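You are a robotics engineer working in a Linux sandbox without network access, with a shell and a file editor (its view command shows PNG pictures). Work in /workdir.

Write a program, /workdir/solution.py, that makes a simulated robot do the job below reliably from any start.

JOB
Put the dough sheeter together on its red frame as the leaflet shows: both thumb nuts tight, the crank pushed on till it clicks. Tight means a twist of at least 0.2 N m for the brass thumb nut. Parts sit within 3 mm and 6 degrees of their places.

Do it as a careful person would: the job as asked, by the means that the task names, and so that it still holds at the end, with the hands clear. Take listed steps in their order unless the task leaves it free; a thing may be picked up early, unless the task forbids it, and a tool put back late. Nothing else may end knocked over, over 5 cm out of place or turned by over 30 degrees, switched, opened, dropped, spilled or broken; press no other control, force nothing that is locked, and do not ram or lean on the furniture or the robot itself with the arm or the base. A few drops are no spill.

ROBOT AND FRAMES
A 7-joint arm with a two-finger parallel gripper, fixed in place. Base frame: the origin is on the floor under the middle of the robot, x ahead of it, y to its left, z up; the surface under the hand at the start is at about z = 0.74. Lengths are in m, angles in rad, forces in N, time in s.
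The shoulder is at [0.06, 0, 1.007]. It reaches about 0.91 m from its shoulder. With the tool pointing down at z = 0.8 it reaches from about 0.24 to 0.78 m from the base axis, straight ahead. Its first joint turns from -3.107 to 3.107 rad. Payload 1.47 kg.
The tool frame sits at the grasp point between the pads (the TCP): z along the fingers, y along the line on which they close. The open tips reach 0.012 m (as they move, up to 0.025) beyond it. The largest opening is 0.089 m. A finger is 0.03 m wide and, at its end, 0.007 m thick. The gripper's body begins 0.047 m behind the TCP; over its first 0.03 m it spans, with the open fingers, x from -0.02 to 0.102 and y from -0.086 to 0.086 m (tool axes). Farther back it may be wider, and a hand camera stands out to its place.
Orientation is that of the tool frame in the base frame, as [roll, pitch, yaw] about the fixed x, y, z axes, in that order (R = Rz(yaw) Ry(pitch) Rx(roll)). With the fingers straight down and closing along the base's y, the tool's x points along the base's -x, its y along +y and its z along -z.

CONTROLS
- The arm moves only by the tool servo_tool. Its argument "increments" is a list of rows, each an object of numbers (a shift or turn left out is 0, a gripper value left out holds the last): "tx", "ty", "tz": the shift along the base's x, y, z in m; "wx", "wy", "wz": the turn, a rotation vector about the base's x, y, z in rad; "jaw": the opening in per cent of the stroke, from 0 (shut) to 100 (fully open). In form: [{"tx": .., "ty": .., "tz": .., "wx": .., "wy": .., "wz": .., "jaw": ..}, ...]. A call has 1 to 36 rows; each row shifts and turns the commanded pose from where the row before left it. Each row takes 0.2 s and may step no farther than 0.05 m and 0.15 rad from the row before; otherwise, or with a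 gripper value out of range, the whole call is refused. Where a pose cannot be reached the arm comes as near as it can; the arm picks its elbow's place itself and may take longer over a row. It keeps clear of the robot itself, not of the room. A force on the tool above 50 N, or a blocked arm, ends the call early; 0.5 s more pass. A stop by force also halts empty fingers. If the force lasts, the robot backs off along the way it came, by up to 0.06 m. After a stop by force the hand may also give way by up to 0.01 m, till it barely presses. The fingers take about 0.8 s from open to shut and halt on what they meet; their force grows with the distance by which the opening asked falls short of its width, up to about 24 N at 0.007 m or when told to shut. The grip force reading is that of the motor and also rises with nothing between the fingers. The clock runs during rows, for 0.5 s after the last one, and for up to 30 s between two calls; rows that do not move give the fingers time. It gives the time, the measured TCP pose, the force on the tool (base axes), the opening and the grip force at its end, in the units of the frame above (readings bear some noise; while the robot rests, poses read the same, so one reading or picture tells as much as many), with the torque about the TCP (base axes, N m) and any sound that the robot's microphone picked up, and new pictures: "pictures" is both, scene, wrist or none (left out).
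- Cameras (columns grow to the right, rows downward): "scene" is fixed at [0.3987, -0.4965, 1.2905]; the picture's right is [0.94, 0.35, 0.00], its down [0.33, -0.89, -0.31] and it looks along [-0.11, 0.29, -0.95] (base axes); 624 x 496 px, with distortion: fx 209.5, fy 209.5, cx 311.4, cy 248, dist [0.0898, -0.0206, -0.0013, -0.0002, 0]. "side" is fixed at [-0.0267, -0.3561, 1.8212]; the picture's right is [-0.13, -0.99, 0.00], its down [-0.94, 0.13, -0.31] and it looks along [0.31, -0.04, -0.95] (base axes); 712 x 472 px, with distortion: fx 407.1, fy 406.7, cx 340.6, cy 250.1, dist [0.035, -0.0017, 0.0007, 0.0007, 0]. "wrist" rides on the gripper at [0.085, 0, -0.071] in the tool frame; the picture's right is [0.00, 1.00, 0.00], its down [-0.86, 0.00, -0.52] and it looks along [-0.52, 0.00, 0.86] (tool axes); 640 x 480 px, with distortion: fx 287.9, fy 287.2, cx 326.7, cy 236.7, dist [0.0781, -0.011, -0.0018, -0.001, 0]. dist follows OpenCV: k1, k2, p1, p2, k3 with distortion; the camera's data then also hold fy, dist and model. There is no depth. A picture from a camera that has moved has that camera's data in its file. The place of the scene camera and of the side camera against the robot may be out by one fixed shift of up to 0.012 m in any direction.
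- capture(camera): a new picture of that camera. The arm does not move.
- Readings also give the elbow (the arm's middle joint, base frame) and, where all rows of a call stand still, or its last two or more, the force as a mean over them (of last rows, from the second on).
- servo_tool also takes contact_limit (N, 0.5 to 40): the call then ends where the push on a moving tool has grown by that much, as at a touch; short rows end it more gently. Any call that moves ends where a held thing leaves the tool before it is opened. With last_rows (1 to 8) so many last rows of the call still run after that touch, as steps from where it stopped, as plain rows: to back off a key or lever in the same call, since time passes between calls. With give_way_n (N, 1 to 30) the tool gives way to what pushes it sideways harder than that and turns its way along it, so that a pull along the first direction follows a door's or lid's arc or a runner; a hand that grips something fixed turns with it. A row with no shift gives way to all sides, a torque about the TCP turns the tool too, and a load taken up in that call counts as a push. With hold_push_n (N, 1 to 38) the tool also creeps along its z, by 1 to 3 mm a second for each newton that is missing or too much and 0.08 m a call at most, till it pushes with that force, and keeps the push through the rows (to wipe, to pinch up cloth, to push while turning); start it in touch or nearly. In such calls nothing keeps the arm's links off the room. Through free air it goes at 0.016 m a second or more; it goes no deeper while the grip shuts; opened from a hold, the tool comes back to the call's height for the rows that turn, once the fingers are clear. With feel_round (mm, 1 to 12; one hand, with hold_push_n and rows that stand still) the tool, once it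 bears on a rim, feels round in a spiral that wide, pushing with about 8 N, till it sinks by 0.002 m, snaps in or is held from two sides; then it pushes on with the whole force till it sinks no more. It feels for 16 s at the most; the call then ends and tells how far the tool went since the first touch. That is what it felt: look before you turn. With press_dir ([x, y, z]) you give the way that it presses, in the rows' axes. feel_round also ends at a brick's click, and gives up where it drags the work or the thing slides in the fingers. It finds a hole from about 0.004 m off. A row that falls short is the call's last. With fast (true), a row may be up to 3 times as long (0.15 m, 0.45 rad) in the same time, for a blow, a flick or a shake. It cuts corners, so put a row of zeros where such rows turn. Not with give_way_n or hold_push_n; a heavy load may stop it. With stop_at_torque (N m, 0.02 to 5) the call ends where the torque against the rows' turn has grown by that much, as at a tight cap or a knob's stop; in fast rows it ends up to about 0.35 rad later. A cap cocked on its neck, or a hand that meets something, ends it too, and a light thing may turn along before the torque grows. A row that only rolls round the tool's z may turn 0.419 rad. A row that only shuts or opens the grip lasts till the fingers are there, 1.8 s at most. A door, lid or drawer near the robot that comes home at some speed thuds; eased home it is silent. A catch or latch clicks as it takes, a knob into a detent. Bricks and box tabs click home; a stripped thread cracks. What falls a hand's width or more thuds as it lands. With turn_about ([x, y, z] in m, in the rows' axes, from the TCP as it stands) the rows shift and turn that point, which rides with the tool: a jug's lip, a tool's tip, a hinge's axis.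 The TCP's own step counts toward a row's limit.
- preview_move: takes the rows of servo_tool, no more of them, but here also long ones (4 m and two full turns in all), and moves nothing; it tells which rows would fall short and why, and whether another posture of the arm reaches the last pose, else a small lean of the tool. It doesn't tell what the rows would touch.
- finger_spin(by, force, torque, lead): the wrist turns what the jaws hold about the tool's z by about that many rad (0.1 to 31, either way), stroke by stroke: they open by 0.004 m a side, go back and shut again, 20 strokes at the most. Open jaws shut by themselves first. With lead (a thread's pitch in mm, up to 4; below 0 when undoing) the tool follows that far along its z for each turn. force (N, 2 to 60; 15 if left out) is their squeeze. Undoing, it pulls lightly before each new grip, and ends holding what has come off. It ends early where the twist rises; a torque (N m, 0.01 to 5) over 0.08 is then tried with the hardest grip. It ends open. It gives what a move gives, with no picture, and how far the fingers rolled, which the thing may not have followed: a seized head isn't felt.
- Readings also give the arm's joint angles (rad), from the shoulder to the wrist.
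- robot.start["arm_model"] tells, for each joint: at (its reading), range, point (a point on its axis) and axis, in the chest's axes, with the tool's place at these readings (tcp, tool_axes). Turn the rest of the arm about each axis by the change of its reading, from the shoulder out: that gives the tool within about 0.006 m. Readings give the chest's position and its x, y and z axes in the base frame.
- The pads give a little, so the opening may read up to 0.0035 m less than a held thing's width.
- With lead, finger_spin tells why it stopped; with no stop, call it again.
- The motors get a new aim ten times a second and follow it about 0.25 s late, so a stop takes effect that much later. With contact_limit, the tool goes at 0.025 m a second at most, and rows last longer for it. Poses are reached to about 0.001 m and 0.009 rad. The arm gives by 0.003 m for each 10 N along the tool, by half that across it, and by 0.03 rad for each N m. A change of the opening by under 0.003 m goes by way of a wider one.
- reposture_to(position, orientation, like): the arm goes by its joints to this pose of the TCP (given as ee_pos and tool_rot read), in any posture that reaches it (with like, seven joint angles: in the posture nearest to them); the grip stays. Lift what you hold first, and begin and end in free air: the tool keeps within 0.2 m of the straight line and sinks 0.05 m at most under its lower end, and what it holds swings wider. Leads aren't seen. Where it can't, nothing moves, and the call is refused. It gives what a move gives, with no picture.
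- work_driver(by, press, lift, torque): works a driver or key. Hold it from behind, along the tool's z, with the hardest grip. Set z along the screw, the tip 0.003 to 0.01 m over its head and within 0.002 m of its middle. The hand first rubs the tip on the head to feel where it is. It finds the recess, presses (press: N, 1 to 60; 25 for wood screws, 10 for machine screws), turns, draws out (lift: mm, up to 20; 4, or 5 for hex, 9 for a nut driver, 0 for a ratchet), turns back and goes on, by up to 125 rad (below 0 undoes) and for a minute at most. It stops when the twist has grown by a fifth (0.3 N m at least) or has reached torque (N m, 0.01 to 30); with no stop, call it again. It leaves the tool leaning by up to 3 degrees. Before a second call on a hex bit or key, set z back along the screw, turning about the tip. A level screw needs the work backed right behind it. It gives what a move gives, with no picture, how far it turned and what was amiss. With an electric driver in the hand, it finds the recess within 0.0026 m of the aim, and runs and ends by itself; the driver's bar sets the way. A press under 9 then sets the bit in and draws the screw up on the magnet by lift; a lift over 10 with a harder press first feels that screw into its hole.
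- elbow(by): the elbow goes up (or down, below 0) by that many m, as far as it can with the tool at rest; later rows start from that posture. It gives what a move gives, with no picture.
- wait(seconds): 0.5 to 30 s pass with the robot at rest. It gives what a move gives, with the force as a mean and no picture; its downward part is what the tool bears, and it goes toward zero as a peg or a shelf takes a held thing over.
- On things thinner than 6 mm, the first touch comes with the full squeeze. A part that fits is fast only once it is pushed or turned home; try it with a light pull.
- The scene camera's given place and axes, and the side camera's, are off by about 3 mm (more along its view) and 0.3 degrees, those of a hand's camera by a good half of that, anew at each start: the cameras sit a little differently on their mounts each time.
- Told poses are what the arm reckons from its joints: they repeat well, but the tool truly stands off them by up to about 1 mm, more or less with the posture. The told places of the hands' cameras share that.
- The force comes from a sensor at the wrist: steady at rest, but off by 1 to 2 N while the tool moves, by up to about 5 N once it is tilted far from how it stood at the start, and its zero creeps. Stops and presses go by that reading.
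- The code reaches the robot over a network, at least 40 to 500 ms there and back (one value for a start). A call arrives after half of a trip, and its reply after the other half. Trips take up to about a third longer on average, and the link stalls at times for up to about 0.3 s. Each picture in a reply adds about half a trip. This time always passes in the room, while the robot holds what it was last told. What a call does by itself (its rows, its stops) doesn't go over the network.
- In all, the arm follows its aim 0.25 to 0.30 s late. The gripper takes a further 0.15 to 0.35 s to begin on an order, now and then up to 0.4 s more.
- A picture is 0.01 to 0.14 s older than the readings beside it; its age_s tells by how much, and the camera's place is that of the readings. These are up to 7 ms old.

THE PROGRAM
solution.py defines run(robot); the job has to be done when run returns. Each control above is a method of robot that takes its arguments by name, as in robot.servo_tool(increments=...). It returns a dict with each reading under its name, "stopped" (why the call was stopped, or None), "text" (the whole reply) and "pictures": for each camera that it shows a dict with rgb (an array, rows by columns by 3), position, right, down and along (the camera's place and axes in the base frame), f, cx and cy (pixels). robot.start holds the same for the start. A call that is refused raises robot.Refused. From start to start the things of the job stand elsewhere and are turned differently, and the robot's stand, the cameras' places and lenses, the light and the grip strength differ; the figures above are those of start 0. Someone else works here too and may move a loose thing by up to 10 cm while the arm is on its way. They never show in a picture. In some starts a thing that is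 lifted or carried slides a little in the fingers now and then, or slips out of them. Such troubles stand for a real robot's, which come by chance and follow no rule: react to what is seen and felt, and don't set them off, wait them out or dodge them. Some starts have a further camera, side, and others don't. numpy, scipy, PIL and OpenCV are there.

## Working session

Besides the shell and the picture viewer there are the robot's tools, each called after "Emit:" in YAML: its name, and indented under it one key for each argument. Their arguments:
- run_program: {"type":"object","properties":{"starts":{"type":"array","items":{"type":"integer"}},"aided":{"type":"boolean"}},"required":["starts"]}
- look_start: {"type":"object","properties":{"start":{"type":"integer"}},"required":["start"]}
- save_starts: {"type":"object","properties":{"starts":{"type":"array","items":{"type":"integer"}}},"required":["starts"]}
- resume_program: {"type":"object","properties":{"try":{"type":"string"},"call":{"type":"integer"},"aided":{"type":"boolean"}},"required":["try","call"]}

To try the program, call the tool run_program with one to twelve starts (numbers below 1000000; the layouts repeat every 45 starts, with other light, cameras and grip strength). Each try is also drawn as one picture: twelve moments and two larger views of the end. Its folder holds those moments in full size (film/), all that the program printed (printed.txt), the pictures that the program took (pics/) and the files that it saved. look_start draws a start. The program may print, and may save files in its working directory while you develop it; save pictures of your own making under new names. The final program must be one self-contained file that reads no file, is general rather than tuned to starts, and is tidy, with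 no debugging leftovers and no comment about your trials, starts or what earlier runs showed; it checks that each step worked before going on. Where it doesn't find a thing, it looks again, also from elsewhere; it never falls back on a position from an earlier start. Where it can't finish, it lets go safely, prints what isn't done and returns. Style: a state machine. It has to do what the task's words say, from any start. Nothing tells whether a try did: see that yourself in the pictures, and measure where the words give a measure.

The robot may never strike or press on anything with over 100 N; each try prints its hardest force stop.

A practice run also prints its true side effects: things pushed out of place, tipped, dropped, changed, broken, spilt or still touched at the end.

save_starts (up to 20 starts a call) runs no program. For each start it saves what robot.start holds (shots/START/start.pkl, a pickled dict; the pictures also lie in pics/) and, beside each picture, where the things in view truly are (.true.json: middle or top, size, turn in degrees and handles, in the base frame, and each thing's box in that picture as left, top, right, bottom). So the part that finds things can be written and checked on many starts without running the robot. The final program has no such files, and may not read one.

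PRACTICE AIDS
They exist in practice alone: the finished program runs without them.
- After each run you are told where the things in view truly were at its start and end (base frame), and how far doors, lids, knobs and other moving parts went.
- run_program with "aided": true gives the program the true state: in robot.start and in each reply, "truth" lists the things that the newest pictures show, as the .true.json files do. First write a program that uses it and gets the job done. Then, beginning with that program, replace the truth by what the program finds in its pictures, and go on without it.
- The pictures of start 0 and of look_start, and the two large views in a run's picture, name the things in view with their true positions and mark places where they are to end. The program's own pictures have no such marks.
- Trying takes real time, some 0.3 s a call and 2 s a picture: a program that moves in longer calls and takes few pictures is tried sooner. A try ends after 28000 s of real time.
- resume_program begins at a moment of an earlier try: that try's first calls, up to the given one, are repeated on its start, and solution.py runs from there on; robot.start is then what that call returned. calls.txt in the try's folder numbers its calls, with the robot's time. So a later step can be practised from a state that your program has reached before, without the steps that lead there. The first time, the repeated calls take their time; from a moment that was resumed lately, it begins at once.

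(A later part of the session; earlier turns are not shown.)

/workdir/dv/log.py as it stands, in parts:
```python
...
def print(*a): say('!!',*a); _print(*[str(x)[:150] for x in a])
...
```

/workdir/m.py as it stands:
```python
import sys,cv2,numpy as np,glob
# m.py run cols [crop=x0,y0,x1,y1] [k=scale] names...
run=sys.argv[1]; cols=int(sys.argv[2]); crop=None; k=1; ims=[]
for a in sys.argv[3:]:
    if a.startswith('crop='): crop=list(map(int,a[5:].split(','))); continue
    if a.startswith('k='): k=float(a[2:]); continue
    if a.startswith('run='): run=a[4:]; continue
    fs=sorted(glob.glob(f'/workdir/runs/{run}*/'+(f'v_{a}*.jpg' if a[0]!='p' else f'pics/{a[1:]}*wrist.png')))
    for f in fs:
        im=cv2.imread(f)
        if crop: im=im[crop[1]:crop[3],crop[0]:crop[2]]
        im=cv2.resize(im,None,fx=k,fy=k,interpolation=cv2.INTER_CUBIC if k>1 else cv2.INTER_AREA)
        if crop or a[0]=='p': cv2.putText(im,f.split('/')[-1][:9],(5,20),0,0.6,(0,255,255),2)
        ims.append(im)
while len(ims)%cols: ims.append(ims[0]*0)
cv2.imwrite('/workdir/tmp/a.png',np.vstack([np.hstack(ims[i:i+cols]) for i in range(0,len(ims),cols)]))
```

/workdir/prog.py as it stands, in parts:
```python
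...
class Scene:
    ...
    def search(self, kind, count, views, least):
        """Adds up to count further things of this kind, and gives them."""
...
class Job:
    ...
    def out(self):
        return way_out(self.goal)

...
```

Emit:
run_program:
  starts: [48,51,53,46,56,58]

```text
start 48: the program ran to its end; ended at 1062 s after 329 calls; force stops 0; side effects: none; picture: runs/039_start48/film.png
truly, at the start (base frame, m): sheeter frame middle [0.586, 0.013, 0.81], turned 21.0 degrees; crumb tray middle [0.462, -0.215, 0.749], turned -13.0 degrees; long drive roller middle [0.564, 0.307, 0.763], turned 8.0 degrees; short roller middle [0.633, 0.328, 0.763], turned 8.0 degrees; white bearing block middle [0.607, -0.458, 0.75], turned 5.0 degrees; white bearing block middle [0.57, -0.316, 0.75], turned -86.0 degrees; blue gap block middle [0.565, -0.161, 0.756], turned -136.0 degrees; feed table middle [0.393, 0.282, 0.781], turned -7.0 degrees; white bearing block middle [0.773, -0.294, 0.75], turned -108.0 degrees; white bearing block middle [0.48, -0.398, 0.75], turned -94.0 degrees; blue gap block middle [0.369, -0.032, 0.756], turned 55.0 degrees; feed table middle [0.383, 0.437, 0.781], turned -154.0 degrees; top bridge middle [0.65, -0.267, 0.755], turned -93.0 degrees; brass thumb nut middle [0.49, -0.442, 0.748], turned -87.0 degrees; brass thumb nut middle [0.381, -0.305, 0.748], turned 108.0 degrees; crank middle [0.365, -0.098, 0.771], turned -167.0 degrees
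truly, at the end (base frame, m): sheeter frame middle [0.586, 0.013, 0.81], turned 21.0 degrees; crumb tray middle [0.587, 0.013, 0.761], turned 21.0 degrees; long drive roller middle [0.576, 0.01, 0.804], turned 111.0 degrees; short roller middle [0.586, 0.014, 0.835], turned 111.0 degrees; white bearing block middle [0.661, 0.042, 0.794], turned 21.0 degrees; white bearing block middle [0.661, 0.042, 0.845], turned -160.0 degrees; blue gap block middle [0.511, -0.015, 0.82], turned -159.0 degrees; feed table middle [0.569, 0.06, 0.793], turned -159.0 degrees; white bearing block middle [0.512, -0.015, 0.794], turned 21.0 degrees; white bearing block middle [0.512, -0.015, 0.845], turned -160.0 degrees; blue gap block middle [0.661, 0.042, 0.82], turned -159.0 degrees; feed table middle [0.603, -0.033, 0.793], turned 21.0 degrees; top bridge middle [0.587, 0.014, 0.871], turned 21.0 degrees; brass thumb nut middle [0.49, -0.442, 0.748], turned -87.0 degrees; brass thumb nut middle [0.381, -0.305, 0.748], turned 108.0 degrees; crank middle [0.365, -0.098, 0.771], turned -167.0 degrees
crumb tray, carry: TEST DROP 0/12
long drive roller, carry: TEST DROP 2/14
TEST FRAME 0.069
blue block, align: the frame does not show where it stood
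short roller, carry: TEST DROP 8/15
feed table, carry: TEST DROP 11/25
feed table, lean_in: it did not reach its seat
feed table, lean_in: it did not reach its seat
top bridge, carry: TEST DROP 13/19
left: [('thumb nut', 2), ('crank', 1)]

start 51: the program ran to its end; ended at 1154 s after 367 calls; force stops 0; side effects: none; picture: runs/039_start51/film.png
truly, at the start (base frame, m): sheeter frame middle [0.575, 0.045, 0.81], turned -180.0 degrees; crumb tray middle [0.487, -0.131, 0.749], turned 174.0 degrees; long drive roller middle [0.559, 0.371, 0.763], turned 1.0 degrees; short roller middle [0.631, 0.383, 0.763], turned 1.0 degrees; white bearing block middle [0.505, -0.272, 0.75], turned 89.0 degrees; white bearing block middle [0.443, -0.2, 0.75], turned -91.0 degrees; blue gap block middle [0.448, -0.376, 0.756], turned 25.0 degrees; feed table middle [0.409, 0.231, 0.781], turned -82.0 degrees; white bearing block middle [0.346, 0.029, 0.75], turned 168.0 degrees; white bearing block middle [0.395, -0.32, 0.75], turned -80.0 degrees; blue gap block middle [0.452, -0.449, 0.756], turned -99.0 degrees; feed table middle [0.43, 0.434, 0.781], turned 142.0 degrees; top bridge middle [0.636, -0.353, 0.755], turned -1.0 degrees; brass thumb nut middle [0.584, -0.262, 0.748], turned -68.0 degrees; brass thumb nut middle [0.832, -0.221, 0.748], turned 134.0 degrees; crank middle [0.344, -0.227, 0.771], turned 83.0 degrees
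truly, at the end (base frame, m): sheeter frame middle [0.575, 0.045, 0.81], turned -180.0 degrees; crumb tray middle [0.575, 0.045, 0.761], turned -180.0 degrees; long drive roller middle [0.565, 0.045, 0.804], turned -90.0 degrees; short roller middle [0.575, 0.044, 0.835], turned -90.0 degrees; white bearing block middle [0.655, 0.044, 0.794], turned 180.0 degrees; white bearing block middle [0.495, 0.044, 0.845], turned 0.0 degrees; blue gap block middle [0.655, 0.045, 0.82], turned -180.0 degrees; feed table middle [0.575, -0.006, 0.793], turned -180.0 degrees; white bearing block middle [0.495, 0.044, 0.794], turned 0.0 degrees; white bearing block middle [0.655, 0.044, 0.845], turned 1.0 degrees; blue gap block middle [0.495, 0.045, 0.82], turned 180.0 degrees; feed table middle [0.575, 0.094, 0.793], turned -180.0 degrees; top bridge middle [0.575, 0.044, 0.871], turned 0.0 degrees; brass thumb nut middle [0.584, -0.261, 0.748], turned -68.0 degrees; brass thumb nut middle [0.832, -0.221, 0.748], turned 134.0 degrees; crank middle [0.344, -0.227, 0.771], turned 83.0 degrees
long drive roller, carry: TEST DROP 9/16
blue block, carry: stopped in row 9: the held thing left the tool; the commanded pose is now the measured one
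blue block, carry: stopped in row 20: the held thing left the tool; the commanded pose is now the measured one
short roller, carry: TEST DROP 7/16
white block, carry: stopped in row 16: the held thing left the tool; the commanded pose is now the measured one
feed table, carry: TEST DROP 2/15
feed table, lean_in: it did not reach its seat
feed table, lean_in: it did not reach its seat
feed table, lean_in: it did not reach its seat
top bridge, carry: TEST DROP 6/15
left: [('thumb nut', 2), ('crank', 1)]

start 53: the program ran to its end; ended at 1011 s after 320 calls; force stops 0; side effects: none; picture: runs/039_start53/film.png
truly, at the start (base frame, m): sheeter frame middle [0.597, 0.16, 0.81], turned 90.0 degrees; crumb tray middle [0.401, 0.038, 0.749], turned 54.0 degrees; long drive roller middle [0.461, 0.445, 0.763], turned -7.0 degrees; short roller middle [0.534, 0.447, 0.763], turned -7.0 degrees; white bearing block middle [0.427, 0.265, 0.75], turned 163.0 degrees; white bearing block middle [0.498, -0.146, 0.75], turned -127.0 degrees; blue gap block middle [0.715, 0.008, 0.756], turned -24.0 degrees; feed table middle [0.336, 0.391, 0.781], turned -99.0 degrees; white bearing block middle [0.367, -0.128, 0.75], turned -24.0 degrees; white bearing block middle [0.344, -0.179, 0.75], turned -96.0 degrees; blue gap block middle [0.439, -0.263, 0.756], turned -135.0 degrees; feed table middle [0.552, 0.631, 0.781], turned 19.0 degrees; top bridge middle [0.711, -0.21, 0.755], turned 16.0 degrees; brass thumb nut middle [0.544, -0.013, 0.748], turned 79.0 degrees; brass thumb nut middle [0.536, -0.217, 0.748], turned -158.0 degrees; crank middle [0.817, -0.028, 0.771], turned -159.0 degrees
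truly, at the end (base frame, m): sheeter frame middle [0.597, 0.16, 0.81], turned 90.0 degrees; crumb tray middle [0.598, 0.16, 0.761], turned 90.0 degrees; long drive roller middle [0.597, 0.148, 0.804], turned 180.0 degrees; short roller middle [0.598, 0.16, 0.835], turned 0.0 degrees; white bearing block middle [0.597, 0.079, 0.794], turned 90.0 degrees; white bearing block middle [0.597, 0.08, 0.845], turned -90.0 degrees; blue gap block middle [0.597, 0.24, 0.82], turned -90.0 degrees; feed table middle [0.548, 0.16, 0.793], turned -90.0 degrees; white bearing block middle [0.597, 0.239, 0.794], turned -90.0 degrees; white bearing block middle [0.597, 0.239, 0.845], turned -90.0 degrees; blue gap block middle [0.597, 0.079, 0.82], turned -90.0 degrees; feed table middle [0.648, 0.159, 0.793], turned -90.0 degrees; top bridge middle [0.597, 0.16, 0.871], turned 90.0 degrees; brass thumb nut middle [0.544, -0.013, 0.748], turned 79.0 degrees; brass thumb nut middle [0.536, -0.217, 0.748], turned -158.0 degrees; crank middle [0.817, -0.028, 0.771], turned -159.0 degrees
long drive roller, carry: TEST DROP 7/12
long drive roller, approach: this is the short roller
long drive roller, approach: this is the short roller
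long drive roller, choose: the hand finds no way to take it
blue block, grasp: the fingers did not close on the part
blue block, approach: it is not where it was
short roller, carry: TEST DROP 7/13
top bridge, carry: TEST DROP 5/15
left: [('thumb nut', 2), ('crank', 1)]

start 46: the program ran to its end; ended at 1029 s after 316 calls; force stops 0; side effects: sheeter idler was dropped, not set down; sheeter drive was dropped, not set down; sheeter table was dropped, not set down; picture: runs/039_start46/film.png
truly, at the start (base frame, m): sheeter frame middle [0.558, -0.05, 0.81], turned -90.0 degrees; crumb tray middle [0.399, -0.214, 0.749], turned 97.0 degrees; long drive roller middle [0.615, 0.248, 0.763], turned 13.0 degrees; short roller middle [0.682, 0.275, 0.763], turned 13.0 degrees; white bearing block middle [0.569, -0.245, 0.75], turned 117.0 degrees; white bearing block middle [0.489, -0.366, 0.75], turned -110.0 degrees; blue gap block middle [0.341, -0.098, 0.756], turned 105.0 degrees; feed table middle [0.382, 0.061, 0.781], turned 115.0 degrees; white bearing block middle [0.318, -0.202, 0.75], turned 36.0 degrees; white bearing block middle [0.337, -0.392, 0.75], turned -60.0 degrees; blue gap block middle [0.628, -0.48, 0.756], turned -101.0 degrees; feed table middle [0.441, 0.341, 0.781], turned 177.0 degrees; top bridge middle [0.666, -0.376, 0.755], turned 11.0 degrees; brass thumb nut middle [0.378, -0.517, 0.748], turned 165.0 degrees; brass thumb nut middle [0.418, -0.045, 0.748], turned -50.0 degrees; crank middle [0.482, -0.235, 0.771], turned 170.0 degrees
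truly, at the end (base frame, m): sheeter frame middle [0.558, -0.05, 0.81], turned -90.0 degrees; crumb tray middle [0.559, -0.05, 0.761], turned -90.0 degrees; long drive roller middle [0.559, -0.061, 0.804], turned 0.0 degrees; short roller middle [0.558, -0.05, 0.835], turned 180.0 degrees; white bearing block middle [0.558, -0.13, 0.794], turned 90.0 degrees; white bearing block middle [0.558, 0.03, 0.845], turned -90.0 degrees; blue gap block middle [0.558, -0.13, 0.82], turned 90.0 degrees; feed table middle [0.608, -0.05, 0.793], turned 90.0 degrees; white bearing block middle [0.558, 0.03, 0.794], turned 90.0 degrees; white bearing block middle [0.558, -0.13, 0.845], turned -90.0 degrees; blue gap block middle [0.558, 0.03, 0.82], turned 90.0 degrees; feed table middle [0.509, -0.05, 0.793], turned 90.0 degrees; top bridge middle [0.558, -0.049, 0.871], turned -90.0 degrees; brass thumb nut middle [0.378, -0.517, 0.748], turned 165.0 degrees; brass thumb nut middle [0.412, -0.058, 0.748], turned -96.0 degrees; crank middle [0.482, -0.235, 0.771], turned 170.0 degrees
long drive roller, carry: TEST DROP 5/12
TEST FRAME 0.041
blue block, align: the frame does not show where it stood
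short roller, carry: TEST DROP 22/29
feed table, carry: TEST DROP 3/11
top bridge, carry: TEST DROP 3/18
left: [('thumb nut', 2), ('crank', 1)]

start 56: the program ran to its end; ended at 1461 s after 426 calls; force stops 0; side effects: none; picture: runs/039_start56/film.png
truly, at the start (base frame, m): sheeter frame middle [0.588, 0.03, 0.81], turned 176.0 degrees; crumb tray middle [0.385, 0.102, 0.749], turned 89.0 degrees; long drive roller middle [0.617, 0.394, 0.763], turned -16.0 degrees; short roller middle [0.689, 0.385, 0.763], turned -16.0 degrees; white bearing block middle [0.705, 0.191, 0.75], turned 23.0 degrees; white bearing block middle [0.56, -0.107, 0.75], turned -78.0 degrees; blue gap block middle [0.62, -0.107, 0.756], turned 96.0 degrees; feed table middle [0.492, 0.229, 0.781], turned -18.0 degrees; white bearing block middle [0.797, -0.175, 0.75], turned -59.0 degrees; white bearing block middle [0.59, -0.252, 0.75], turned -91.0 degrees; blue gap block middle [0.413, -0.065, 0.756], turned -92.0 degrees; feed table middle [0.462, 0.367, 0.781], turned -108.0 degrees; top bridge middle [0.674, -0.233, 0.755], turned -87.0 degrees; brass thumb nut middle [0.43, -0.132, 0.748], turned 91.0 degrees; brass thumb nut middle [0.508, -0.103, 0.748], turned -39.0 degrees; crank middle [0.439, -0.272, 0.771], turned 120.0 degrees
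truly, at the end (base frame, m): sheeter frame middle [0.588, 0.03, 0.81], turned 176.0 degrees; crumb tray middle [0.589, 0.03, 0.761], turned 176.0 degrees; long drive roller middle [0.577, 0.031, 0.804], turned 86.0 degrees; short roller middle [0.589, 0.03, 0.835], turned 86.0 degrees; white bearing block middle [0.668, 0.024, 0.794], turned 176.0 degrees; white bearing block middle [0.508, 0.036, 0.845], turned -4.0 degrees; blue gap block middle [0.508, 0.036, 0.82], turned 176.0 degrees; feed table middle [0.591, 0.08, 0.793], turned -4.0 degrees; white bearing block middle [0.507, 0.036, 0.794], turned -4.0 degrees; white bearing block middle [0.668, 0.024, 0.845], turned -4.0 degrees; blue gap block middle [0.668, 0.024, 0.82], turned -4.0 degrees; feed table middle [0.584, -0.019, 0.793], turned -4.0 degrees; top bridge middle [0.588, 0.03, 0.871], turned -4.0 degrees; brass thumb nut middle [0.43, -0.132, 0.748], turned 91.0 degrees; brass thumb nut middle [0.463, -0.146, 0.748], turned 149.0 degrees; crank middle [0.439, -0.272, 0.771], turned 120.0 degrees
crumb tray, align: stopped in row 24: the held thing left the tool; the commanded pose is now the measured one
long drive roller, carry: TEST DROP 5/15
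blue block, approach: it is not where it was
TEST FRAME 0.069
blue block, align: the frame does not show where it stood
short roller, carry: it left the fingers
short roller, carry: TEST DROP 6/14
white block, carry: it left the fingers
white block, carry: stopped in row 1: the held thing left the tool; the commanded pose is now the measured one
top bridge, carry: TEST DROP 10/15
left: [('thumb nut', 2), ('crank', 1)]

start 58: the program ran to its end; ended at 493 s after 149 calls; force stops 0; side effects: sheeter drive on the floor; picture: runs/039_start58/film.png
truly, at the start (base frame, m): sheeter frame middle [0.636, 0.144, 0.81], turned -90.0 degrees; crumb tray middle [0.44, 0.003, 0.749], turned 123.0 degrees; long drive roller middle [0.661, 0.44, 0.763], turned -27.0 degrees; short roller middle [0.73, 0.417, 0.763], turned -27.0 degrees; white bearing block middle [0.635, -0.019, 0.75], turned -21.0 degrees; white bearing block middle [0.518, -0.187, 0.75], turned -130.0 degrees; blue gap block middle [0.487, -0.402, 0.756], turned 41.0 degrees; feed table middle [0.455, 0.122, 0.781], turned 21.0 degrees; white bearing block middle [0.389, -0.366, 0.75], turned -46.0 degrees; white bearing block middle [0.461, -0.178, 0.75], turned -64.0 degrees; blue gap block middle [0.573, -0.284, 0.756], turned -175.0 degrees; feed table middle [0.391, 0.274, 0.781], turned -88.0 degrees; top bridge middle [0.704, -0.19, 0.755], turned 98.0 degrees; brass thumb nut middle [0.421, -0.119, 0.748], turned -88.0 degrees; brass thumb nut middle [0.573, -0.151, 0.748], turned 29.0 degrees; crank middle [0.543, -0.089, 0.771], turned -159.0 degrees
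truly, at the end (base frame, m): sheeter frame middle [0.636, 0.144, 0.81], turned -90.0 degrees; crumb tray middle [0.637, 0.144, 0.761], turned -90.0 degrees; long drive roller middle [0.207, 0.521, 0.015], turned -74.0 degrees; short roller middle [0.731, 0.417, 0.763], turned -27.0 degrees; white bearing block middle [0.636, 0.065, 0.794], turned 89.0 degrees; white bearing block middle [0.518, -0.187, 0.75], turned -130.0 degrees; blue gap block middle [0.487, -0.402, 0.756], turned 41.0 degrees; feed table middle [0.455, 0.122, 0.781], turned 21.0 degrees; white bearing block middle [0.637, 0.224, 0.794], turned 90.0 degrees; white bearing block middle [0.461, -0.178, 0.75], turned -64.0 degrees; blue gap block middle [0.573, -0.284, 0.756], turned -175.0 degrees; feed table middle [0.391, 0.274, 0.781], turned -88.0 degrees; top bridge middle [0.704, -0.19, 0.755], turned 98.0 degrees; brass thumb nut middle [0.421, -0.119, 0.748], turned -88.0 degrees; brass thumb nut middle [0.573, -0.151, 0.748], turned 29.0 degrees; crank middle [0.543, -0.089, 0.771], turned -159.0 degrees
long drive roller, carry: TEST DROP 1/13
the long drive roller is nowhere to be seen where the hand can take it
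not done: 1 x long drive roller, 2 x blue block, 1 x short roller, 2 x white block, 2 x feed table, 1 x top bridge, 2 x thumb nut, 1 x crank
left: [('long drive roller', 1), ('blue block', 2)]
```

```bash
cd /workdir; python3 lg.py 039_start48 | grep -E "feed" | cut -c1-330;  python3 lg.py 039_start51 | grep -E "feed" | cut -c1-330; python3 lg.py 039_start53 | grep -E "drive" | cut -c1-330; grep -nE "did not reach|TEST DROP|short roller$|this is" -B1 runs/039_start48/log.txt runs/039_start51/log.txt  runs/039_start53/log.txt | cut -c1-170
```

```text
 plan 0.8 g0.1 p0.7/0 p0.1/0 feed table: L0.54 H0.51 !! feed table, carry: TEST DROP 11/25 == recover feed table == find feed table
 plan 0.9 g0.1 p0.7/5 p0.1/0 feed table: L0.53 H0.49 H0.55 H0.46 leant[0.2,0.3,5.7] lower[1.2,-0.0,5.6] !! feed table, lean_in: it did not reach its seat == recover feed table H0.54 H0.56 H0.54 leant[0.2,0.4,4.3] lower[-0.0,-0.5,4.5] !! feed table, lean_in: it did not reach its seat == recover feed table H0.54 == set_down feed t
 plan 1.0 g0.1 p0.8/0 p0.1/0 feed table: L0.51 H0.58 H0.56 H0.48 leant[0.0,0.2,2.1] lower[0.7,-0.1,0.2] C0.55/0.54,1.7mm,18
 plan 0.9 g0.1 p0.8/0 p0.1/0 feed table: L0.5 H0.45 H0.59 H0.62 leant[-0.1,-1.2,2.7] lower[0.3,-1.2,-1.4] C0.54/0.53,1.4mm,20
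 plan 0.9 g0.1 p0.7/0 p0.1/0 feed table: L0.44 H0.53 H0.47 H0.65 leant[0.0,0.7,1.9] lower[1.2,-0.7,0.1] C0.55/0.58,1.0mm,8
 plan 1.0 g0.1 p0.7/0 p0.2/0 feed table: L0.59 H0.55 #280heard: thud !! feed table, carry: TEST DROP 2/15 == recover feed table == find feed table
 plan 1.2 g0.1 p0.9/0 p0.2/0 feed table: L0.51 H0.52 H0.3 H0.44 leant[-0.8,-0.3,4.2] lower[-1.3,-0.3,4.2] !! feed table, lean_in: it did not reach its seat == recover feed table H0.4 H0.47 H0.54 leant[-1.2,1.1,4.2] lower[-0.6,0.9,3.9] !! feed table, lean_in: it did not reach its seat == recover feed table H0.45 == set_down feed 
 plan 1.0 g0.1 p0.7/0 p0.2/0 feed table: L0.39 H0.59 H0.27 H0.51 leant[-1.1,1.8,5.3] lower[-1.2,0.5,4.7] !! feed table, lean_in: it did not reach its seat == recover feed table H0.48 H0.55 H0.61 leant[0.5,0.3,2.4] lower[-0.3,0.2,-0.0] C0.52/0.54,1.5mm,2
 plan 1.9 g0.0 p0.0/0 p1.9/12 long drive roller: L0.5 H0.55 !! long drive roller, carry: TEST DROP 7/12 == recover long drive roller == find long drive roller == find long drive roller == find long drive roller
 plan 4.7 g3.4 p0.4/0 p0.9/0 long drive roller: L0.37 !! long drive roller, approach: this is the short roller == recover long drive roller
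 plan 1.0 g0.0 p0.0/0 p1.0/12 long drive roller: L0.36 !! long drive roller, approach: this is the short roller == recover long drive roller
 !! long drive roller, choose: the hand finds no way to take it == recover long drive roller == find long drive roller
 plan 1.5 g0.2 p0.1/9 p1.2/16 long drive roller: L0.39 H0.49 H0.53 H0.52 lower[0.5,0.5,-0.6] C0.5/0.48,1.0mm,92
runs/039_start48/log.txt-48-   #36 t113.3 servo5  [ 549.  -142.9  862.5] F [-0.2 -0.2  0. ] M [ 0.05 -0.02  0.  ] w46.8 q357 [ 0.24 -0.09 -0.21] el 1.28  
runs/039_start48/log.txt:49:!! crumb tray, carry: TEST DROP 0/12
--
runs/039_start48/log.txt-185-   #94 t292.1 servo7  [595.2 161.3 868.5] F [-0.1  0.   0.2] M [ 0.02 -0.01  0.  ] w41.2 q357 [ 0.29 -0.28 -0.52] el 1.26  
runs/039_start48/log.txt:186:!! long drive roller, carry: TEST DROP 2/14
--
runs/039_start48/log.txt-366-   #175 t564.7 servo13  [599.3  35.9 920.9] F [0.  0.2 0.5] M [-0.03  0.02  0.  ] w41.2 q357 [ 0.14 -0.04 -0.39] el 1.28  heard: thud
runs/039_start48/log.txt:367:!! short roller, carry: TEST DROP 8/15
--
runs/039_start48/log.txt-501-   #232 t743.8 servo16  [542.9  73.9 973. ] F [ 0.4  0.  -0.2] M [ 0.01  0.06 -0.01] w14.7 q357 [ 0.06 -0.01  0.35] el 1.3  
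runs/039_start48/log.txt:502:!! feed table, carry: TEST DROP 11/25
--
runs/039_start48/log.txt-539-   lower [ 1.25 -0.02  5.57 -1.42 -3.39 -0.34]
runs/039_start48/log.txt:540:!! feed table, lean_in: it did not reach its seat
--
runs/039_start48/log.txt-561-   lower [-0.02 -0.47  4.53 -7.22 -0.24 -0.91]
runs/039_start48/log.txt:562:!! feed table, lean_in: it did not reach its seat
--
runs/039_start48/log.txt-679-   #309 t1002.7 servo18  [585.7  12.7 942.9] F [ 0.6 -0.3  0.5] M [0.04 0.1  0.  ] w29.6 q357 [-0.    0.01 -0.35] el 1.28  
runs/039_start48/log.txt:680:!! top bridge, carry: TEST DROP 13/19
--
runs/039_start51/log.txt-163-   #84 t252.6 servo14  [579.5  70.8 918.4] F [-0.5 -0.6  0.1] M [ 0.1  -0.08  0.03] w41.3 q357 [ 0.03 -0.22  0.2 ] el 1.28  heard: thud
runs/039_start51/log.txt:164:!! long drive roller, carry: TEST DROP 9/16
--
runs/039_start51/log.txt-371-   #179 t566.3 servo12  [616.4 115.3 924. ] F [-0.8 -0.6 -0.3] M [ 0.11 -0.1  -0.02] w41.3 q357 [ 0.3  -0.13 -0.07] el 1.26  
runs/039_start51/log.txt:372:!! short roller, carry: TEST DROP 7/16
--
runs/039_start51/log.txt-596-   #280 t874.1 servo7  [ 471.2  178.1 1001.8] F [-0.7 -0.7  0. ] M [ 0.12 -0.1  -0.01] w14.9 q357 [ 0.09  0.02 -0.34] el 1.3  heard: thud
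runs/039_start51/log.txt:597:!! feed table, carry: TEST DROP 2/15
--
runs/039_start51/log.txt-634-   lower [-1.28 -0.32  4.24  1.12 -0.2   2.88]
runs/039_start51/log.txt:635:!! feed table, lean_in: it did not reach its seat
--
runs/039_start51/log.txt-656-   lower [-0.57  0.91  3.91  7.85  0.28  1.39]
runs/039_start51/log.txt:657:!! feed table, lean_in: it did not reach its seat
--
runs/039_start51/log.txt-701-   lower [-1.16  0.53  4.7   9.33  9.53 -1.64]
runs/039_start51/log.txt:702:!! feed table, lean_in: it did not reach its seat
--
runs/039_start51/log.txt-755-   #347 t1090.6 servo11  [625.4 -40.9 948.7] F [-0.7 -0.1  0.1] M [ 0.04 -0.1  -0.01] w29.5 q357 [-0.17  0.07 -0.12] el 1.26  
runs/039_start51/log.txt:756:!! top bridge, carry: TEST DROP 6/15
--
runs/039_start53/log.txt-163-   #84 t240.3 servo12  [593.9 156.3 941.7] F [-0.2 -0.1  0.2] M [ 0.01 -0.02 -0.01] w41.1 q357 [-0.09 -0.06 -1.24] el 1.29  
runs/039_start53/log.txt:164:!! long drive roller, carry: TEST DROP 7/12
--
runs/039_start53/log.txt-209-   look 0.37 [-8.46 -0.08 -0.    0.    0.01 -1.42]
runs/039_start53/log.txt:210:!! long drive roller, approach: this is the short roller
--
runs/039_start53/log.txt-219-   look 0.36 [ 0.57  0.61 -0.01 -0.02 -0.3   0.69]
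runs/039_start53/log.txt:220:!! long drive roller, approach: this is the short roller
--
runs/039_start53/log.txt-387-   #191 t639.1 servo12  [597.2 159.9 945.2] F [0.1 0.3 0.2] M [-0.09  0.01 -0.01] w41.1 q357 [ 0.38 -0.13 -1.2 ] el 1.27  
runs/039_start53/log.txt:388:!! short roller, carry: TEST DROP 7/13
--
runs/039_start53/log.txt-636-   #300 t955.4 servo10  [675.3  43.8 919. ] F [-0.2  0.5 -0.1] M [-0.1  -0.03 -0.02] w29.6 q357 [ 0.17 -0.1  -0.97] el 1.23  
runs/039_start53/log.txt:637:!! top bridge, carry: TEST DROP 5/15
```

```bash
cd /workdir; python3 lg.py 039_start48 239-275 | cut -c1-200; python3 lg.py 039_start51 284-330 | grep -vE "^==|held" | cut -c1-170
```

```text
##### 039_start48
 #239 t796.8 servo2 [554.1 217.3 896. ] F [0. 0.2 0.4] M [-0.02 0.01 -0.01] w19.1  PIC 
 look 0.53 [0.54 0.01 0.08 2.04 0.12 -21.52]
 plan 0.9 grasp 0.1 pick 0.7 tilt 5 open 19 place 0.1 tilt 0
== grasp feed table cpu533 MB496
 #240 t801.5 servo1 [555.3 217.4 875.4] F [0.3 -0.1 0.5] M [0.02 0.08 -0.01] w19.1  
 #241 t804.1 servo9 {cl: 8} [555.7 217.7 833.5] F [0.1 0.4 0.3] M [-0.05 0.03 -0.01] w19.1 q357 [0.09 -0.13 0.8 ] el 1.25 
 #242 t805.7 servo1 [555.7 217.8 833.9] F [0. 0.4 0.3] M [-0.05 0.05 -0.04] w2.7 q357 [0.09 -0.13 0.8 ] el 1.25 
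 #243 t807.9 servo7 [555.3 218.1 874.3] F [0.2 0.2 -1.4] M [0.08 0.03 -0.01] w2.7  PIC 
== carry feed table cpu533 MB496
 held 0.49 [-2.57 0.44 2.25 4.7 1.49 -3.41] [0.42 0.38 0.49 0.42 0.31]
 #244 t811.9 servo12 [627.3 84.3 1003.7] F [0.5 0.4 -1.3] M [-0.02 0. 0. ] w2.7  PIC 
== align feed table cpu533 MB496
 held 0.55 [-0.11 -0.04 -0.12 5.32 0.08 -3.27] [0.55 0.55 0.55 0.47 0.37]
 frame 0.52 249.85 [0.26 0.07 0.04 -0.09 0.02 -0.16]
 miss [0.33 -1.35 155.85 -7.87 -3.38 7.91]
 #245 t819.8 servo30 {cl: 8} [627.3 84.2 858.8] F [0.6 0.1 -1.4] M [0.02 0.02 -0.01] w2.7  PIC 
 held 0.46 [-0.28 0.08 -0.27 -1.98 -0.23 -2.89] [0.46 0.38 0.44 0.34 0.43]
 frame 0.42 179.87 [-0.37 -0.42 0.13 0.19 0.01 0.13]
 miss [-0. -0.22 11.18 3.6 -1.44 1.67]
 #246 t822.0 servo2 {cl: 8} [627.4 85.6 859.5] F [0.3 0.4 -0.9] M [-0.01 -0.04 0. ] w2.7  
== lean_in feed table cpu535 MB496
 #247 t827.1 servo21 {cl: 8} [627.4 85.1 853.2] F [-1.7 1.5 5.2] M [-0.13 0.02 -0.04] w2.7  
 leant [0.22 0.33 5.72 -0.38 0.6 -0.33]
 #248 t828.9 servo9 {cl: 6, give_way_n: 3.0} [628.1 85.1 853.3] F [0.3 0.3 -1.1] M [-0.03 0. 0. ] w2.7  stopped in row 6: TOUCH
 lower [1.25 -0.02 5.57 -1.42 -3.39 -0.34]
!! feed table, lean_in: it did not reach its seat
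== recover feed table cpu535 MB496
 #249 t830.2 servo2 [627.9 85.6 862.3] F [0.3 0.2 -1.7] M [0.01 -0.01 0. ] w2.7  
 #250 t832.0 servo5 [628.5 85.2 930.5] F [0.2 0.5 -1.7] M [-0.03 -0.05 0. ] w2.7  
== carry feed table cpu535 MB496
 #251 t833.0 servo1 [628.2 85.5 929.7] F [0.4 0.4 -1.3] M [-0.01 -0.01 0. ] w2.7  PIC 
 held 0.54 [0.09 -0.03 0.08 0.48 0.12 -0.71] [0.54 0.54 0.54 0.5 0.44]
 #252 t835.5 servo4 [627.8 84.5 1004.1] F [-0.2 0.4 -0.6] M [-0.01 -0.11 -0.01] w2.7  PIC 
== align feed table cpu536 MB496
 held 0.56 [0.01 -0.18 -0. -1.63 0.42 -2.08] [0.56 0.52 0.52 0.49 0.52]
 frame 0.51 252.46 [0.17 0.12 -0.07 -0.06 -0.01 -0.09]
 miss [-0.11 -0.01 157. 4.1 6.68 2.58]
 #253 t843.5 servo30 {cl: 8} [627.1 84.5 859.1] F [0.3 0.6 -1.1] M [-0.05 -0.03 0. ] w2.7  PIC 
 held 0.54 [1.14 -0.5 0.11 -1.97 -29.6 3.25] [0.49 0.4 0.54 0.52 0.44]
 frame 0.43 180.93 [-0.17 -0.22 0.11 0.17 0.05 -0.03]
 miss [0.66 0.71 11.22 25.77 -1.58 -3.84]
 #254 t845.6 servo2 {cl: 8} [626.5 86.3 859.7] F [0.3 0.1 -1. ] M [0.03 -0.03 -0.01] w2.7  
== lean_in feed table cpu538 MB496
 #255 t850.7 servo21 {cl: 8} [625.3 86.9 852.3] F [0.2 2.1 2.3] M [0. 0.01 -0.04] w2.7  
 leant [0.2 0.44 4.3 -5.27 -5.25 -0.75]
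 #256 t852.2 servo8 {cl: 6, give_way_n: 3.0} [625.8 86.3 852.2] F [-0.7 0.6 1.6] M [-0.06 -0.04 -0.03] w2.7  stopped in row 4: TOUCH
 lower [-0.02 -0.47 4.53 -7.22 -0.24 -0.91]
!! feed table, lean_in: it did not reach its seat
== recover feed table cpu538 MB496
 #257 t853.7 servo3 [626.1 87. 862.1] F [0.1 0.3 -1.6] M [0.01 -0.04 -0.01] w2.7  
 #258 t855.5 servo5 [625.8 86.8 931.2] F [0.1 0. -1. ] M [0.06 -0.05 -0.01] w2.7  
== carry feed table cpu538 MB496
 #259 t856.4 servo1 [626. 86.8 930.7] F [0.1 0.5 -1.1] M [-0.02 -0.05 -0.01] w2.7  PIC 
 held 0.54 [0.16 0.09 0.16 -2.03 -0.1 2.7 ] [0.54 0.48 0.48 0.48 0.47]
 #260 t860.7 servo12 [459.7 241.1 873. ] F [0.1 0.2 -1.3] M [0.05 -0.03 -0.01] w2.7  PIC 
== set_down feed table cpu539 MB496
 held 0.54 [-1.07 0.05 -0.25 -0.37 28.24 -3.77] [0.45 0.53 0.51 0.54 0.18]
 #261 t865.7 servo18 {cl: 3} [461.6 239.6 834.4] F [-0.1 0.5 0.4] M [-0.08 0.03 -0.01] w2.7  stopped in row 18: TOUCH
== release feed table cpu540 MB496
 #262 t867.2 servo3 {give_way_n: 2} [461.6 239.6 834.4] F [0. 0.3 0.3] M [-0.05 0.06 -0.01] w2.7  
 #263 t868.5 servo1 [461.6 239.6 834.4] F [0.2 0.4 0.1] M [-0.06 0.04 0. ] w16.8  
 #264 t870.5 servo6 [461.4 239.6 874.7] F [-0.3 -0.2 -0.1] M [0.03 -0.03 0. ] w16.8  
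 #265 t872.0 servo3 [461.2 239.3 930.2] F [1. 0.4 0.3] M [-0.05 0.15 0. ] w16.8  
== choose feed table cpu540 MB496
 plan 1.0 grasp 0.1 pick 0.8 tilt 0 open 19 place 0.1 tilt 0
== approach feed table cpu540 MB496
 #266 t874.7 servo4 [459.1 242. 882.8] F [0.3 0.2 0. ] M [-0.03 0.06 0.01] w18.9  
 #267 t875.9 servo2 [459.9 241.3 882. ] F [-0.1 0.2 0.3] M [-0.03 0. 0. ] w18.9  PIC 
 look 0.51 [0.07 -0.8 0.05 -0.2 0.42 1.48]
 plan 1.0 grasp 0.1 pick 0.8 tilt 0 open 19 place 0.1 tilt 0
== grasp feed table cpu543 MB496
 #268 t879.5 servo1 [459.7 241.6 863. ] F [0.2 0.5 0.2] M [-0.06 0.04 -0.01] w18.9  
 #269 t881.5 servo6 {cl: 8} [459.3 241.3 832.9] F [0.5 0.5 0.5] M [-0.07 0.08 0. ] w18.9  
 #270 t883.1 servo1 [459.2 241.3 832.8] F [0. 0.4 0.6] M [-0.04 0.04 -0.03] w2.7  
 #271 t885.3 servo7 [459.5 241.1 872.9] F [0.5 0.4 -1.4] M [0.03 0.03 -0.01] w2.7  PIC 
== carry feed table cpu543 MB496
 held 0.58 [0.01 -0.04 0.01 7.85 0.95 -4.45] [0.58 0.55 0.55 0.55 0.47]
 #272 t889.1 servo11 [625.3 87.8 1004.3] F [0.3 0.1 -1.2] M [0.03 -0.02 0. ] w2.7  PIC 
== align feed table cpu543 MB496
 held 0.56 [0.25 -0.07 -0.1 2.81 18.65 3.69] [0.56 0.56 0.56 0.55 0.49]
 frame 0.5 248.0 [0.34 0.35 -0.01 -0.14 0.02 0.01]
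 miss [0.37 -1.23 159.12 -19.77 -5.88 -1.91]
 #273 t897.1 servo31 {cl: 8} [625.7 87.8 856.9] F [0.2 0.8 -1.5] M [-0.07 -0.04 0. ] w2.7  PIC 
 held 0.48 [1.05 0.08 -0.18 1.78 -40.67 0.12] [0.45 0.4 0.48 0.4 0.39]
 frame 0.42 178.66 [-0.34 -0.33 -0.04 0.16 -0.11 0.62]
 miss [0.2 2.37 11.85 38.07 -2.05 -12.02]
 #274 t899.3 servo2 {cl: 8} [624.7 90.3 856.8] F [0.1 0.6 -1.1] M [-0.03 -0.05 0. ] w2.7  
== lean_in feed table cpu545 MB496
 #275 t904.3 servo21 {cl: 8} [625.6 89.5 846.4] F [-0.3 2.3 -1.8] M [0.05 -0.03 0. ] w2.7  
 leant [0.04 0.25 2.07 5.07 6.18 -1.21]
##### 039_start51
 #284 t885.0 servo17 [494.5 171.7 930.2] F [-0.9 -0.6 -0.5] M [0.1 -0.11 -0.01] w88.8 q357 [0.05 -0. 0. ] el 1.3 PIC 
 #285 t889.2 servo17 [493.8 172.6 930. ] F [-0.5 -0.4 -0.6] M [0.08 -0.08 -0.01] w88.8 q357 [0.03 -0. 1.9 ] el 1.3 PIC 
 fallen 0.55 [0.42 0.27 0.74 -0. -0. 1.2 ]
 plan 1.2 grasp 0.1 pick 0.9 tilt 0 open 19 place 0.2 tilt 0
 #286 t923.1 servo11 [402.8 212.6 882. ] F [-0.3 -0.4 -0.2] M [0.09 -0.03 -0.02] w18.7  
 #287 t924.2 servo2 [403.5 213.4 883.3] F [-0.5 -1. -0.4] M [0.17 -0.07 -0.01] w18.7  PIC 
 look 0.51 [-0.19 -0.7 -0.05 -0.3 -0.09 4.75]
 plan 1.2 grasp 0.1 pick 0.9 tilt 0 open 19 place 0.2 tilt 0
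 #288 t927.7 servo1 [403.9 212.6 862.7] F [-0.6 -0.3 -0.1] M [0.07 -0.07 0. ] w18.7  
 #289 t929.6 servo6 {cl: 8} [404. 211.8 833.3] F [-0.7 -0.4 -0.1] M [0.09 -0.09 -0.01] w18.7  
 #290 t931.1 servo1 [403.9 212.1 833.3] F [-0.7 -0.7 0.1] M [0.11 -0.08 -0.01] w2.9  
 #291 t933.1 servo7 [404. 212. 873.3] F [-0.4 -0.4 -1.7] M [0. -0.02 -0.01] w2.9  PIC 
 #292 t937.3 servo14 [511. -12.5 1001. ] F [-0.4 -0.3 -1.9] M [0.07 0.05 -0.01] w3.1  PIC 
 frame 0.46 167.86 [-0.14 -0.12 -0.07 -0.02 -0.05 0.22]
 miss [0.21 5.65 147.69 76.93 -6.97 -4.86]
 #293 t944.9 servo29 {cl: 8} [510.8 -15. 864. ] F [-0.4 -0.7 -1.6] M [0.12 0.04 -0.01] w3.1  PIC 
 frame 0.49 178.86 [-0.07 0.2 0.14 -0.02 0.05 0.02]
 miss [0.18 -2.01 9.97 -10.82 -6.33 -3.68]
 #294 t947.0 servo2 {cl: 8} [510. -15.9 865.6] F [-0.3 -0.8 -1.5] M [0.12 0.07 -0.01] w3.1  
 #295 t952.3 servo23 {cl: 8} [511.2 -15.9 858. ] F [-0.1 -0.6 2.7] M [0.12 0.02 0.01] w3.1  
 leant [-0.78 -0.32 4.24 1.12 -0.2 2.88]
 #296 t954.0 servo8 {cl: 6, give_way_n: 3.0} [511.7 -15.9 858. ] F [-0.1 -0.5 0.7] M [0.09 0.05 0. ] w3.1  stopped in row 6: TOUCH
 lower [-1.28 -0.32 4.24 1.12 -0.2 2.88]
!! feed table, lean_in: it did not reach its seat
 #297 t955.3 servo3 [512.4 -15.9 868.5] F [-0.5 -0.4 -1.8] M [0.07 0.02 -0.02] w3.1  
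 #298 t957.0 servo5 [511.8 -16. 930. ] F [-0.7 -0.6 -1.6] M [0.1 0. -0.02] w3.1  
 #299 t957.9 servo1 [511.9 -16. 929.9] F [-0.8 -0.7 -1.6] M [0.12 -0.02 -0.02] w3.1  PIC 
 #300 t960.1 servo4 [510.7 -16.3 1011.2] F [-0.7 -0.1 -1.2] M [0.02 0. -0.01] w3.1  PIC 
 frame 0.47 185.08 [0.02 -0.31 -0.01 0.02 -0.02 0.1 ]
 miss [0.45 0.32 157.23 0.95 -5.61 2.03]
 #301 t968.2 servo31 {cl: 8} [510.5 -15.6 864. ] F [-0.3 -0.2 -1.5] M [0.04 0.05 -0.01] w3.1  PIC 
 frame 0.49 176.41 [-0.01 0.26 0.05 -0.04 -0.03 -0.53]
 miss [-0.04 -0.84 10.2 -2.15 0.11 3.4 ]
 #302 t970.5 servo2 {cl: 8} [510.1 -16.2 865.5] F [0.1 -0.4 -1.7] M [0.07 0.11 -0.01] w3.1  
 #303 t975.6 servo22 {cl: 8} [511.4 -16.7 857.9] F [-0.7 -1.6 2.6] M [-0.02 -0.03 -0.03] w3.1  
 leant [-1.19 1.14 4.17 3.82 2.2 -0.73]
 #304 t977.2 servo8 {cl: 6, give_way_n: 3.0} [511. -16.2 857.8] F [-0.2 -0.7 1. ] M [0.1 0.05 -0.01] w3.1  stopped in row 5: TOUCH
 lower [-0.57 0.91 3.91 7.85 0.28 1.39]
!! feed table, lean_in: it did not reach its seat
 #305 t978.5 servo3 [511. -16.4 868.4] F [-0.7 -0.4 -1.5] M [0.07 -0.01 -0.02] w3.1  
 #306 t980.2 servo5 [510.7 -16.6 930.6] F [-0.3 -0.5 -1.3] M [0.07 0.07 -0.01] w3.1  
 #307 t981.1 servo1 [510.7 -16.6 930.1] F [-0.4 -0.5 -1.4] M [0.08 0.05 -0.01] w3.1  PIC 
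 #308 t985.3 servo12 [451.8 -220.1 877.1] F [-0.7 -0.4 -1.8] M [0.02 -0.04 -0.02] w3.1  PIC 
 #309 t990.1 servo17 {cl: 3} [451.9 -220.2 839. ] F [-0.3 -0.5 -0.1] M [0.05 0. -0.02] w3.1  
 #310 t991.4 servo3 {give_way_n: 2} [451.8 -220.2 839. ] F [-0.2 -0.3 -0.2] M [-0.01 -0.02 -0.02] w3.1  
 #311 t992.7 servo1 [451.9 -220.2 839. ] F [-0.3 -0.6 0.3] M [0.1 -0.04 -0.02] w16.8  
 #312 t994.6 servo6 [451.3 -220.2 879.1] F [-0.4 -0.6 0. ] M [0.11 -0.05 -0.01] w16.8  
 #313 t995.9 servo3 [451.4 -219.7 929.7] F [-0.2 -0.4 0.2] M [0.08 -0.03 -0.02] w16.8  
 plan 1.0 grasp 0.1 pick 0.7 tilt 0 open 19 place 0.2 tilt 0
 #314 t998.4 servo4 [448.6 -216.3 882.9] F [-0.2 -0.4 0. ] M [0.08 -0.02 -0.02] w18.7  
 #315 t999.5 servo2 [449.9 -216.7 882.8] F [-0.2 -0.5 0.4] M [0.11 -0.03 -0.01] w18.7  PIC 
 look 0.39 [0.25 1.82 -0. 0.56 0.61 10.88]
 plan 1.0 grasp 0.1 pick 0.7 tilt 0 open 19 place 0.2 tilt 0
 #316 t1003.0 servo1 [450.3 -218.9 862.6] F [-0.7 -0.4 0.3] M [0.08 -0.1 0. ] w18.7  
 #317 t1004.8 servo6 {cl: 8} [451.6 -218. 833.2] F [-0.4 -0.6 0.3] M [0.11 -0.07 -0.01] w18.7  
 #318 t1006.3 servo1 [451.3 -218. 832.8] F [-0.8 -0.7 -0.2] M [0.12 -0.06 0.02] w2.9  
 #319 t1008.4 servo7 [451.3 -218. 873.2] F [0. -0.4 -1.8] M [0.01 0.06 -0.01] w2.9  PIC 
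 #320 t1012.1 servo11 [510.8 -12. 1000.6] F [-0.2 0. -1.4] M [0.02 0.07 -0.01] w3.1  PIC 
 frame 0.49 171.21 [-0. -0.32 0.05 0.05 0.02 0.29]
 miss [1.04 4.8 150.66 65.17 -5.81 5.51]
 #321 t1019.7 servo29 {cl: 8} [510.6 -12.5 860.4] F [-0.4 -0.4 -1.4] M [0.06 0.04 -0.01] w3.1  PIC 
 frame 0.51 170.01 [-0.11 0.46 0.1 -0.01 0.02 0.08]
 miss [0.53 -3.82 8.75 -18.56 -4.66 -13.02]
 #322 t1021.8 servo2 {cl: 8} [511.2 -15. 862.7] F [-0.3 -0.5 -1.6] M [0.09 0.05 -0.01] w3.1  
 #323 t1027.1 servo23 {cl: 8} [511.1 -16.3 856.4] F [0. -1.3 2.1] M [-0.15 -0.01 0. ] w3.1  
 leant [-1.07 1.8 5.29 6.35 7.5 -2.58]
 #324 t1028.5 servo8 {cl: 6, give_way_n: 3.0} [511. -14.8 855.7] F [-0.4 0. 0.5] M [0.08 0. 0. ] w3.1  stopped in row 4: TOUCH
 lower [-1.16 0.53 4.7 9.33 9.53 -1.64]
!! feed table, lean_in: it did not reach its seat
 #325 t1029.8 servo3 [511.2 -15.9 866.2] F [-0.2 -0.4 -1.8] M [0.08 0.06 -0.01] w3.1  
 #326 t1031.5 servo5 [511. -15.6 931. ] F [-0.4 -0.5 -1.8] M [0.09 0.04 -0.01] w3.1  
 #327 t1032.4 servo1 [511.1 -15.5 930.6] F [-0.3 -0.5 -1.6] M [0.1 0.07 -0.01] w3.1  PIC 
 #328 t1034.7 servo4 [511. -14.8 1007.1] F [-0.3 0. -1.8] M [0.02 0.05 -0.01] w3.1  PIC 
 frame 0.46 188.77 [0.11 -0.28 -0.05 0.02 -0.03 0.05]
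 miss [-0.06 -0.05 157.08 -0.56 -0.57 4.53]
 #329 t1042.8 servo31 {cl: 8} [511.4 -14.8 859.3] F [-0.7 -0.3 -1.6] M [0.06 0. -0.02] w3.1  PIC 
 frame 0.54 171.08 [-0.14 0.26 0.05 -0.03 -0.08 -0.37]
 miss [-0.03 0.11 9.01 0. -6.46 -3.18]
 #330 t1044.9 servo2 {cl: 8} [511.1 -14.9 861.8] F [-0.4 -0.1 -0.9] M [0.01 0.04 -0.01] w3.1  
```

```bash
cd /workdir; python3 - <<'EOF'
import glob,re
for f in sorted(glob.glob('runs/03[3-9]*/log.txt')):
    L=open(f).read().split('\n'); out=[]
    for i,l in enumerate(L):
        if l.startswith('== lean_in'):
            kind=l.split()[2]
            seg=L[i+1:i+6]
            le=[x for x in seg if 'leant' in x]; lo=[x for x in seg if x.strip().startswith('lower')]
            if not le or not lo: continue
            F=re.search(r'F \[([^\]]*)\]',L[i+1]).group(1).split()
            g=lambda s:[float(x) for x in re.findall(r'-?\d+\.?\d*',s)]
            a,b=g(le[0]),g(lo[0])
            out.append(f"{kind[0]}{'!' if b[2]>3 else ' '}({a[0]:.1f},{a[1]:.1f},{a[2]:.1f}>{b[2]:.1f})")
    if out: print(f[5:-8],' '.join(out))
EOF
```

```text
033_start4 f!(-1.2,-1.6,5.7>5.8) f!(-0.1,-0.6,3.2>3.2) f (1.0,-0.0,2.4>-0.7)
033_start6 f (0.3,-0.5,2.3>-0.2) f (0.4,0.4,2.9>0.1)
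033_start7 f (0.3,-0.3,2.5>-0.8) f (0.6,0.8,3.6>-0.1)
033_start8 f (-0.7,-1.3,2.9>2.6) f (0.2,-0.4,3.3>0.4)
033_start9 f (-0.0,-0.5,3.4>0.2) f!(-1.7,-2.1,16.4>15.0) f (-0.1,-0.0,2.5>0.5)
034_start10 f (0.1,-0.2,2.0>-0.1) f (-0.3,0.0,3.4>0.5)
034_start11 f (0.0,-0.2,3.0>0.4) f (0.1,0.0,2.2>0.3)
034_start2 f (-0.0,0.2,2.0>0.4) f (0.6,-0.2,2.5>0.7)
034_start5 f (0.7,0.0,2.5>0.1) f (-0.1,-0.0,2.6>-0.1)
034_start7 f (-0.5,0.4,3.1>-0.1) f (-0.9,0.4,3.6>0.1)
035_start10 c (0.4,0.0,2.6>0.2) f (0.5,-0.1,2.5>0.3) f (0.7,-0.2,2.2>0.2)
035_start11 c (0.0,0.4,2.8>-0.0) f (0.4,-0.8,2.8>0.0) f (0.1,0.3,2.3>0.4)
035_start12 c (0.1,-0.2,2.8>0.2)
035_start13 c (0.1,0.0,3.2>0.5) f (0.3,-0.0,2.7>-0.1) f (0.4,-0.7,3.6>-0.1)
035_start14 c (0.0,0.8,3.3>0.5) f (-0.5,-0.0,2.3>-0.5) f (-0.0,-0.8,2.7>0.9)
035_start4 c (-1.0,0.7,2.5>0.3) f (0.1,0.1,2.3>0.4) f (0.2,0.4,2.9>-0.1)
036_start12 c (0.5,-0.1,2.7>-0.2) f (1.0,0.7,2.8>0.2) f (-0.1,0.8,2.5>1.1)
036_start15 c (0.7,0.3,2.6>0.2) f (-0.3,-0.2,2.8>0.6) f (-0.4,1.0,3.6>-0.1)
036_start16 c (-0.2,0.8,2.3>0.5) f (-0.6,1.1,2.8>1.1) f (-0.2,0.2,2.9>0.2)
036_start17 c (-0.3,-0.2,2.5>0.3) f (-0.1,0.5,3.5>0.0) f (-0.6,-0.0,2.0>0.5)
036_start18 c (-0.4,-0.6,2.6>0.4) f (-0.1,0.3,1.8>0.1) f!(-1.4,1.6,4.9>4.2) f!(-0.1,1.9,4.4>4.4) f (-0.3,0.5,3.4>1.2)
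036_start19 c (0.2,0.1,1.9>1.0) f (-0.5,0.5,2.6>-0.5) f (-0.7,0.3,3.5>0.0)
038_start45 c (0.1,0.5,2.6>0.5) f (0.4,-0.9,3.0>-1.0) f (0.4,0.2,1.7>-0.1)
038_start46 c (-0.0,-0.5,3.0>0.3) f (0.2,0.4,2.1>1.0) f (-0.2,1.0,3.2>-0.7)
038_start48 c (0.3,0.0,3.3>0.2)
038_start51 c (-0.4,0.5,2.8>0.5)
038_start53 c (0.4,0.2,2.0>0.1)
038_start62 c (-0.2,-0.3,2.5>-0.6) f (-0.0,-0.2,3.0>0.3) f (-0.5,-0.2,2.6>-0.2)
039_start46 c (0.3,-0.3,3.8>0.1) f (-0.1,0.5,2.6>0.8) f (-1.1,0.4,3.0>0.2)
039_start48 c (-0.0,-0.3,3.1>0.5) f!(0.2,0.3,5.7>5.6) f!(0.2,0.4,4.3>4.5) f (0.0,0.2,2.1>0.2) f (-0.1,-1.2,2.7>-1.4)
039_start51 c (0.3,0.3,2.6>0.4) f (0.0,0.7,1.9>0.1) f!(-0.8,-0.3,4.2>4.2) f!(-1.2,1.1,4.2>3.9) f!(-1.1,1.8,5.3>4.7) f (0.5,0.3,2.4>-0.0)
039_start53 c (-0.3,-0.8,3.7>0.1) f (0.6,-0.0,3.0>0.4) f (0.3,0.3,2.6>0.2)
039_start56 c (0.3,-0.5,2.9>0.2) f (-0.3,-0.7,3.2>-1.3) f (0.0,1.0,2.5>-1.9)
039_start58 c (-0.2,0.3,2.5>0.5)
```

```bash
cd /workdir; python3 m.py 039_start51 3 293_ 301_ 321_ 329_ run=039_start48 245_ 253_
```

```text
(no output)
```

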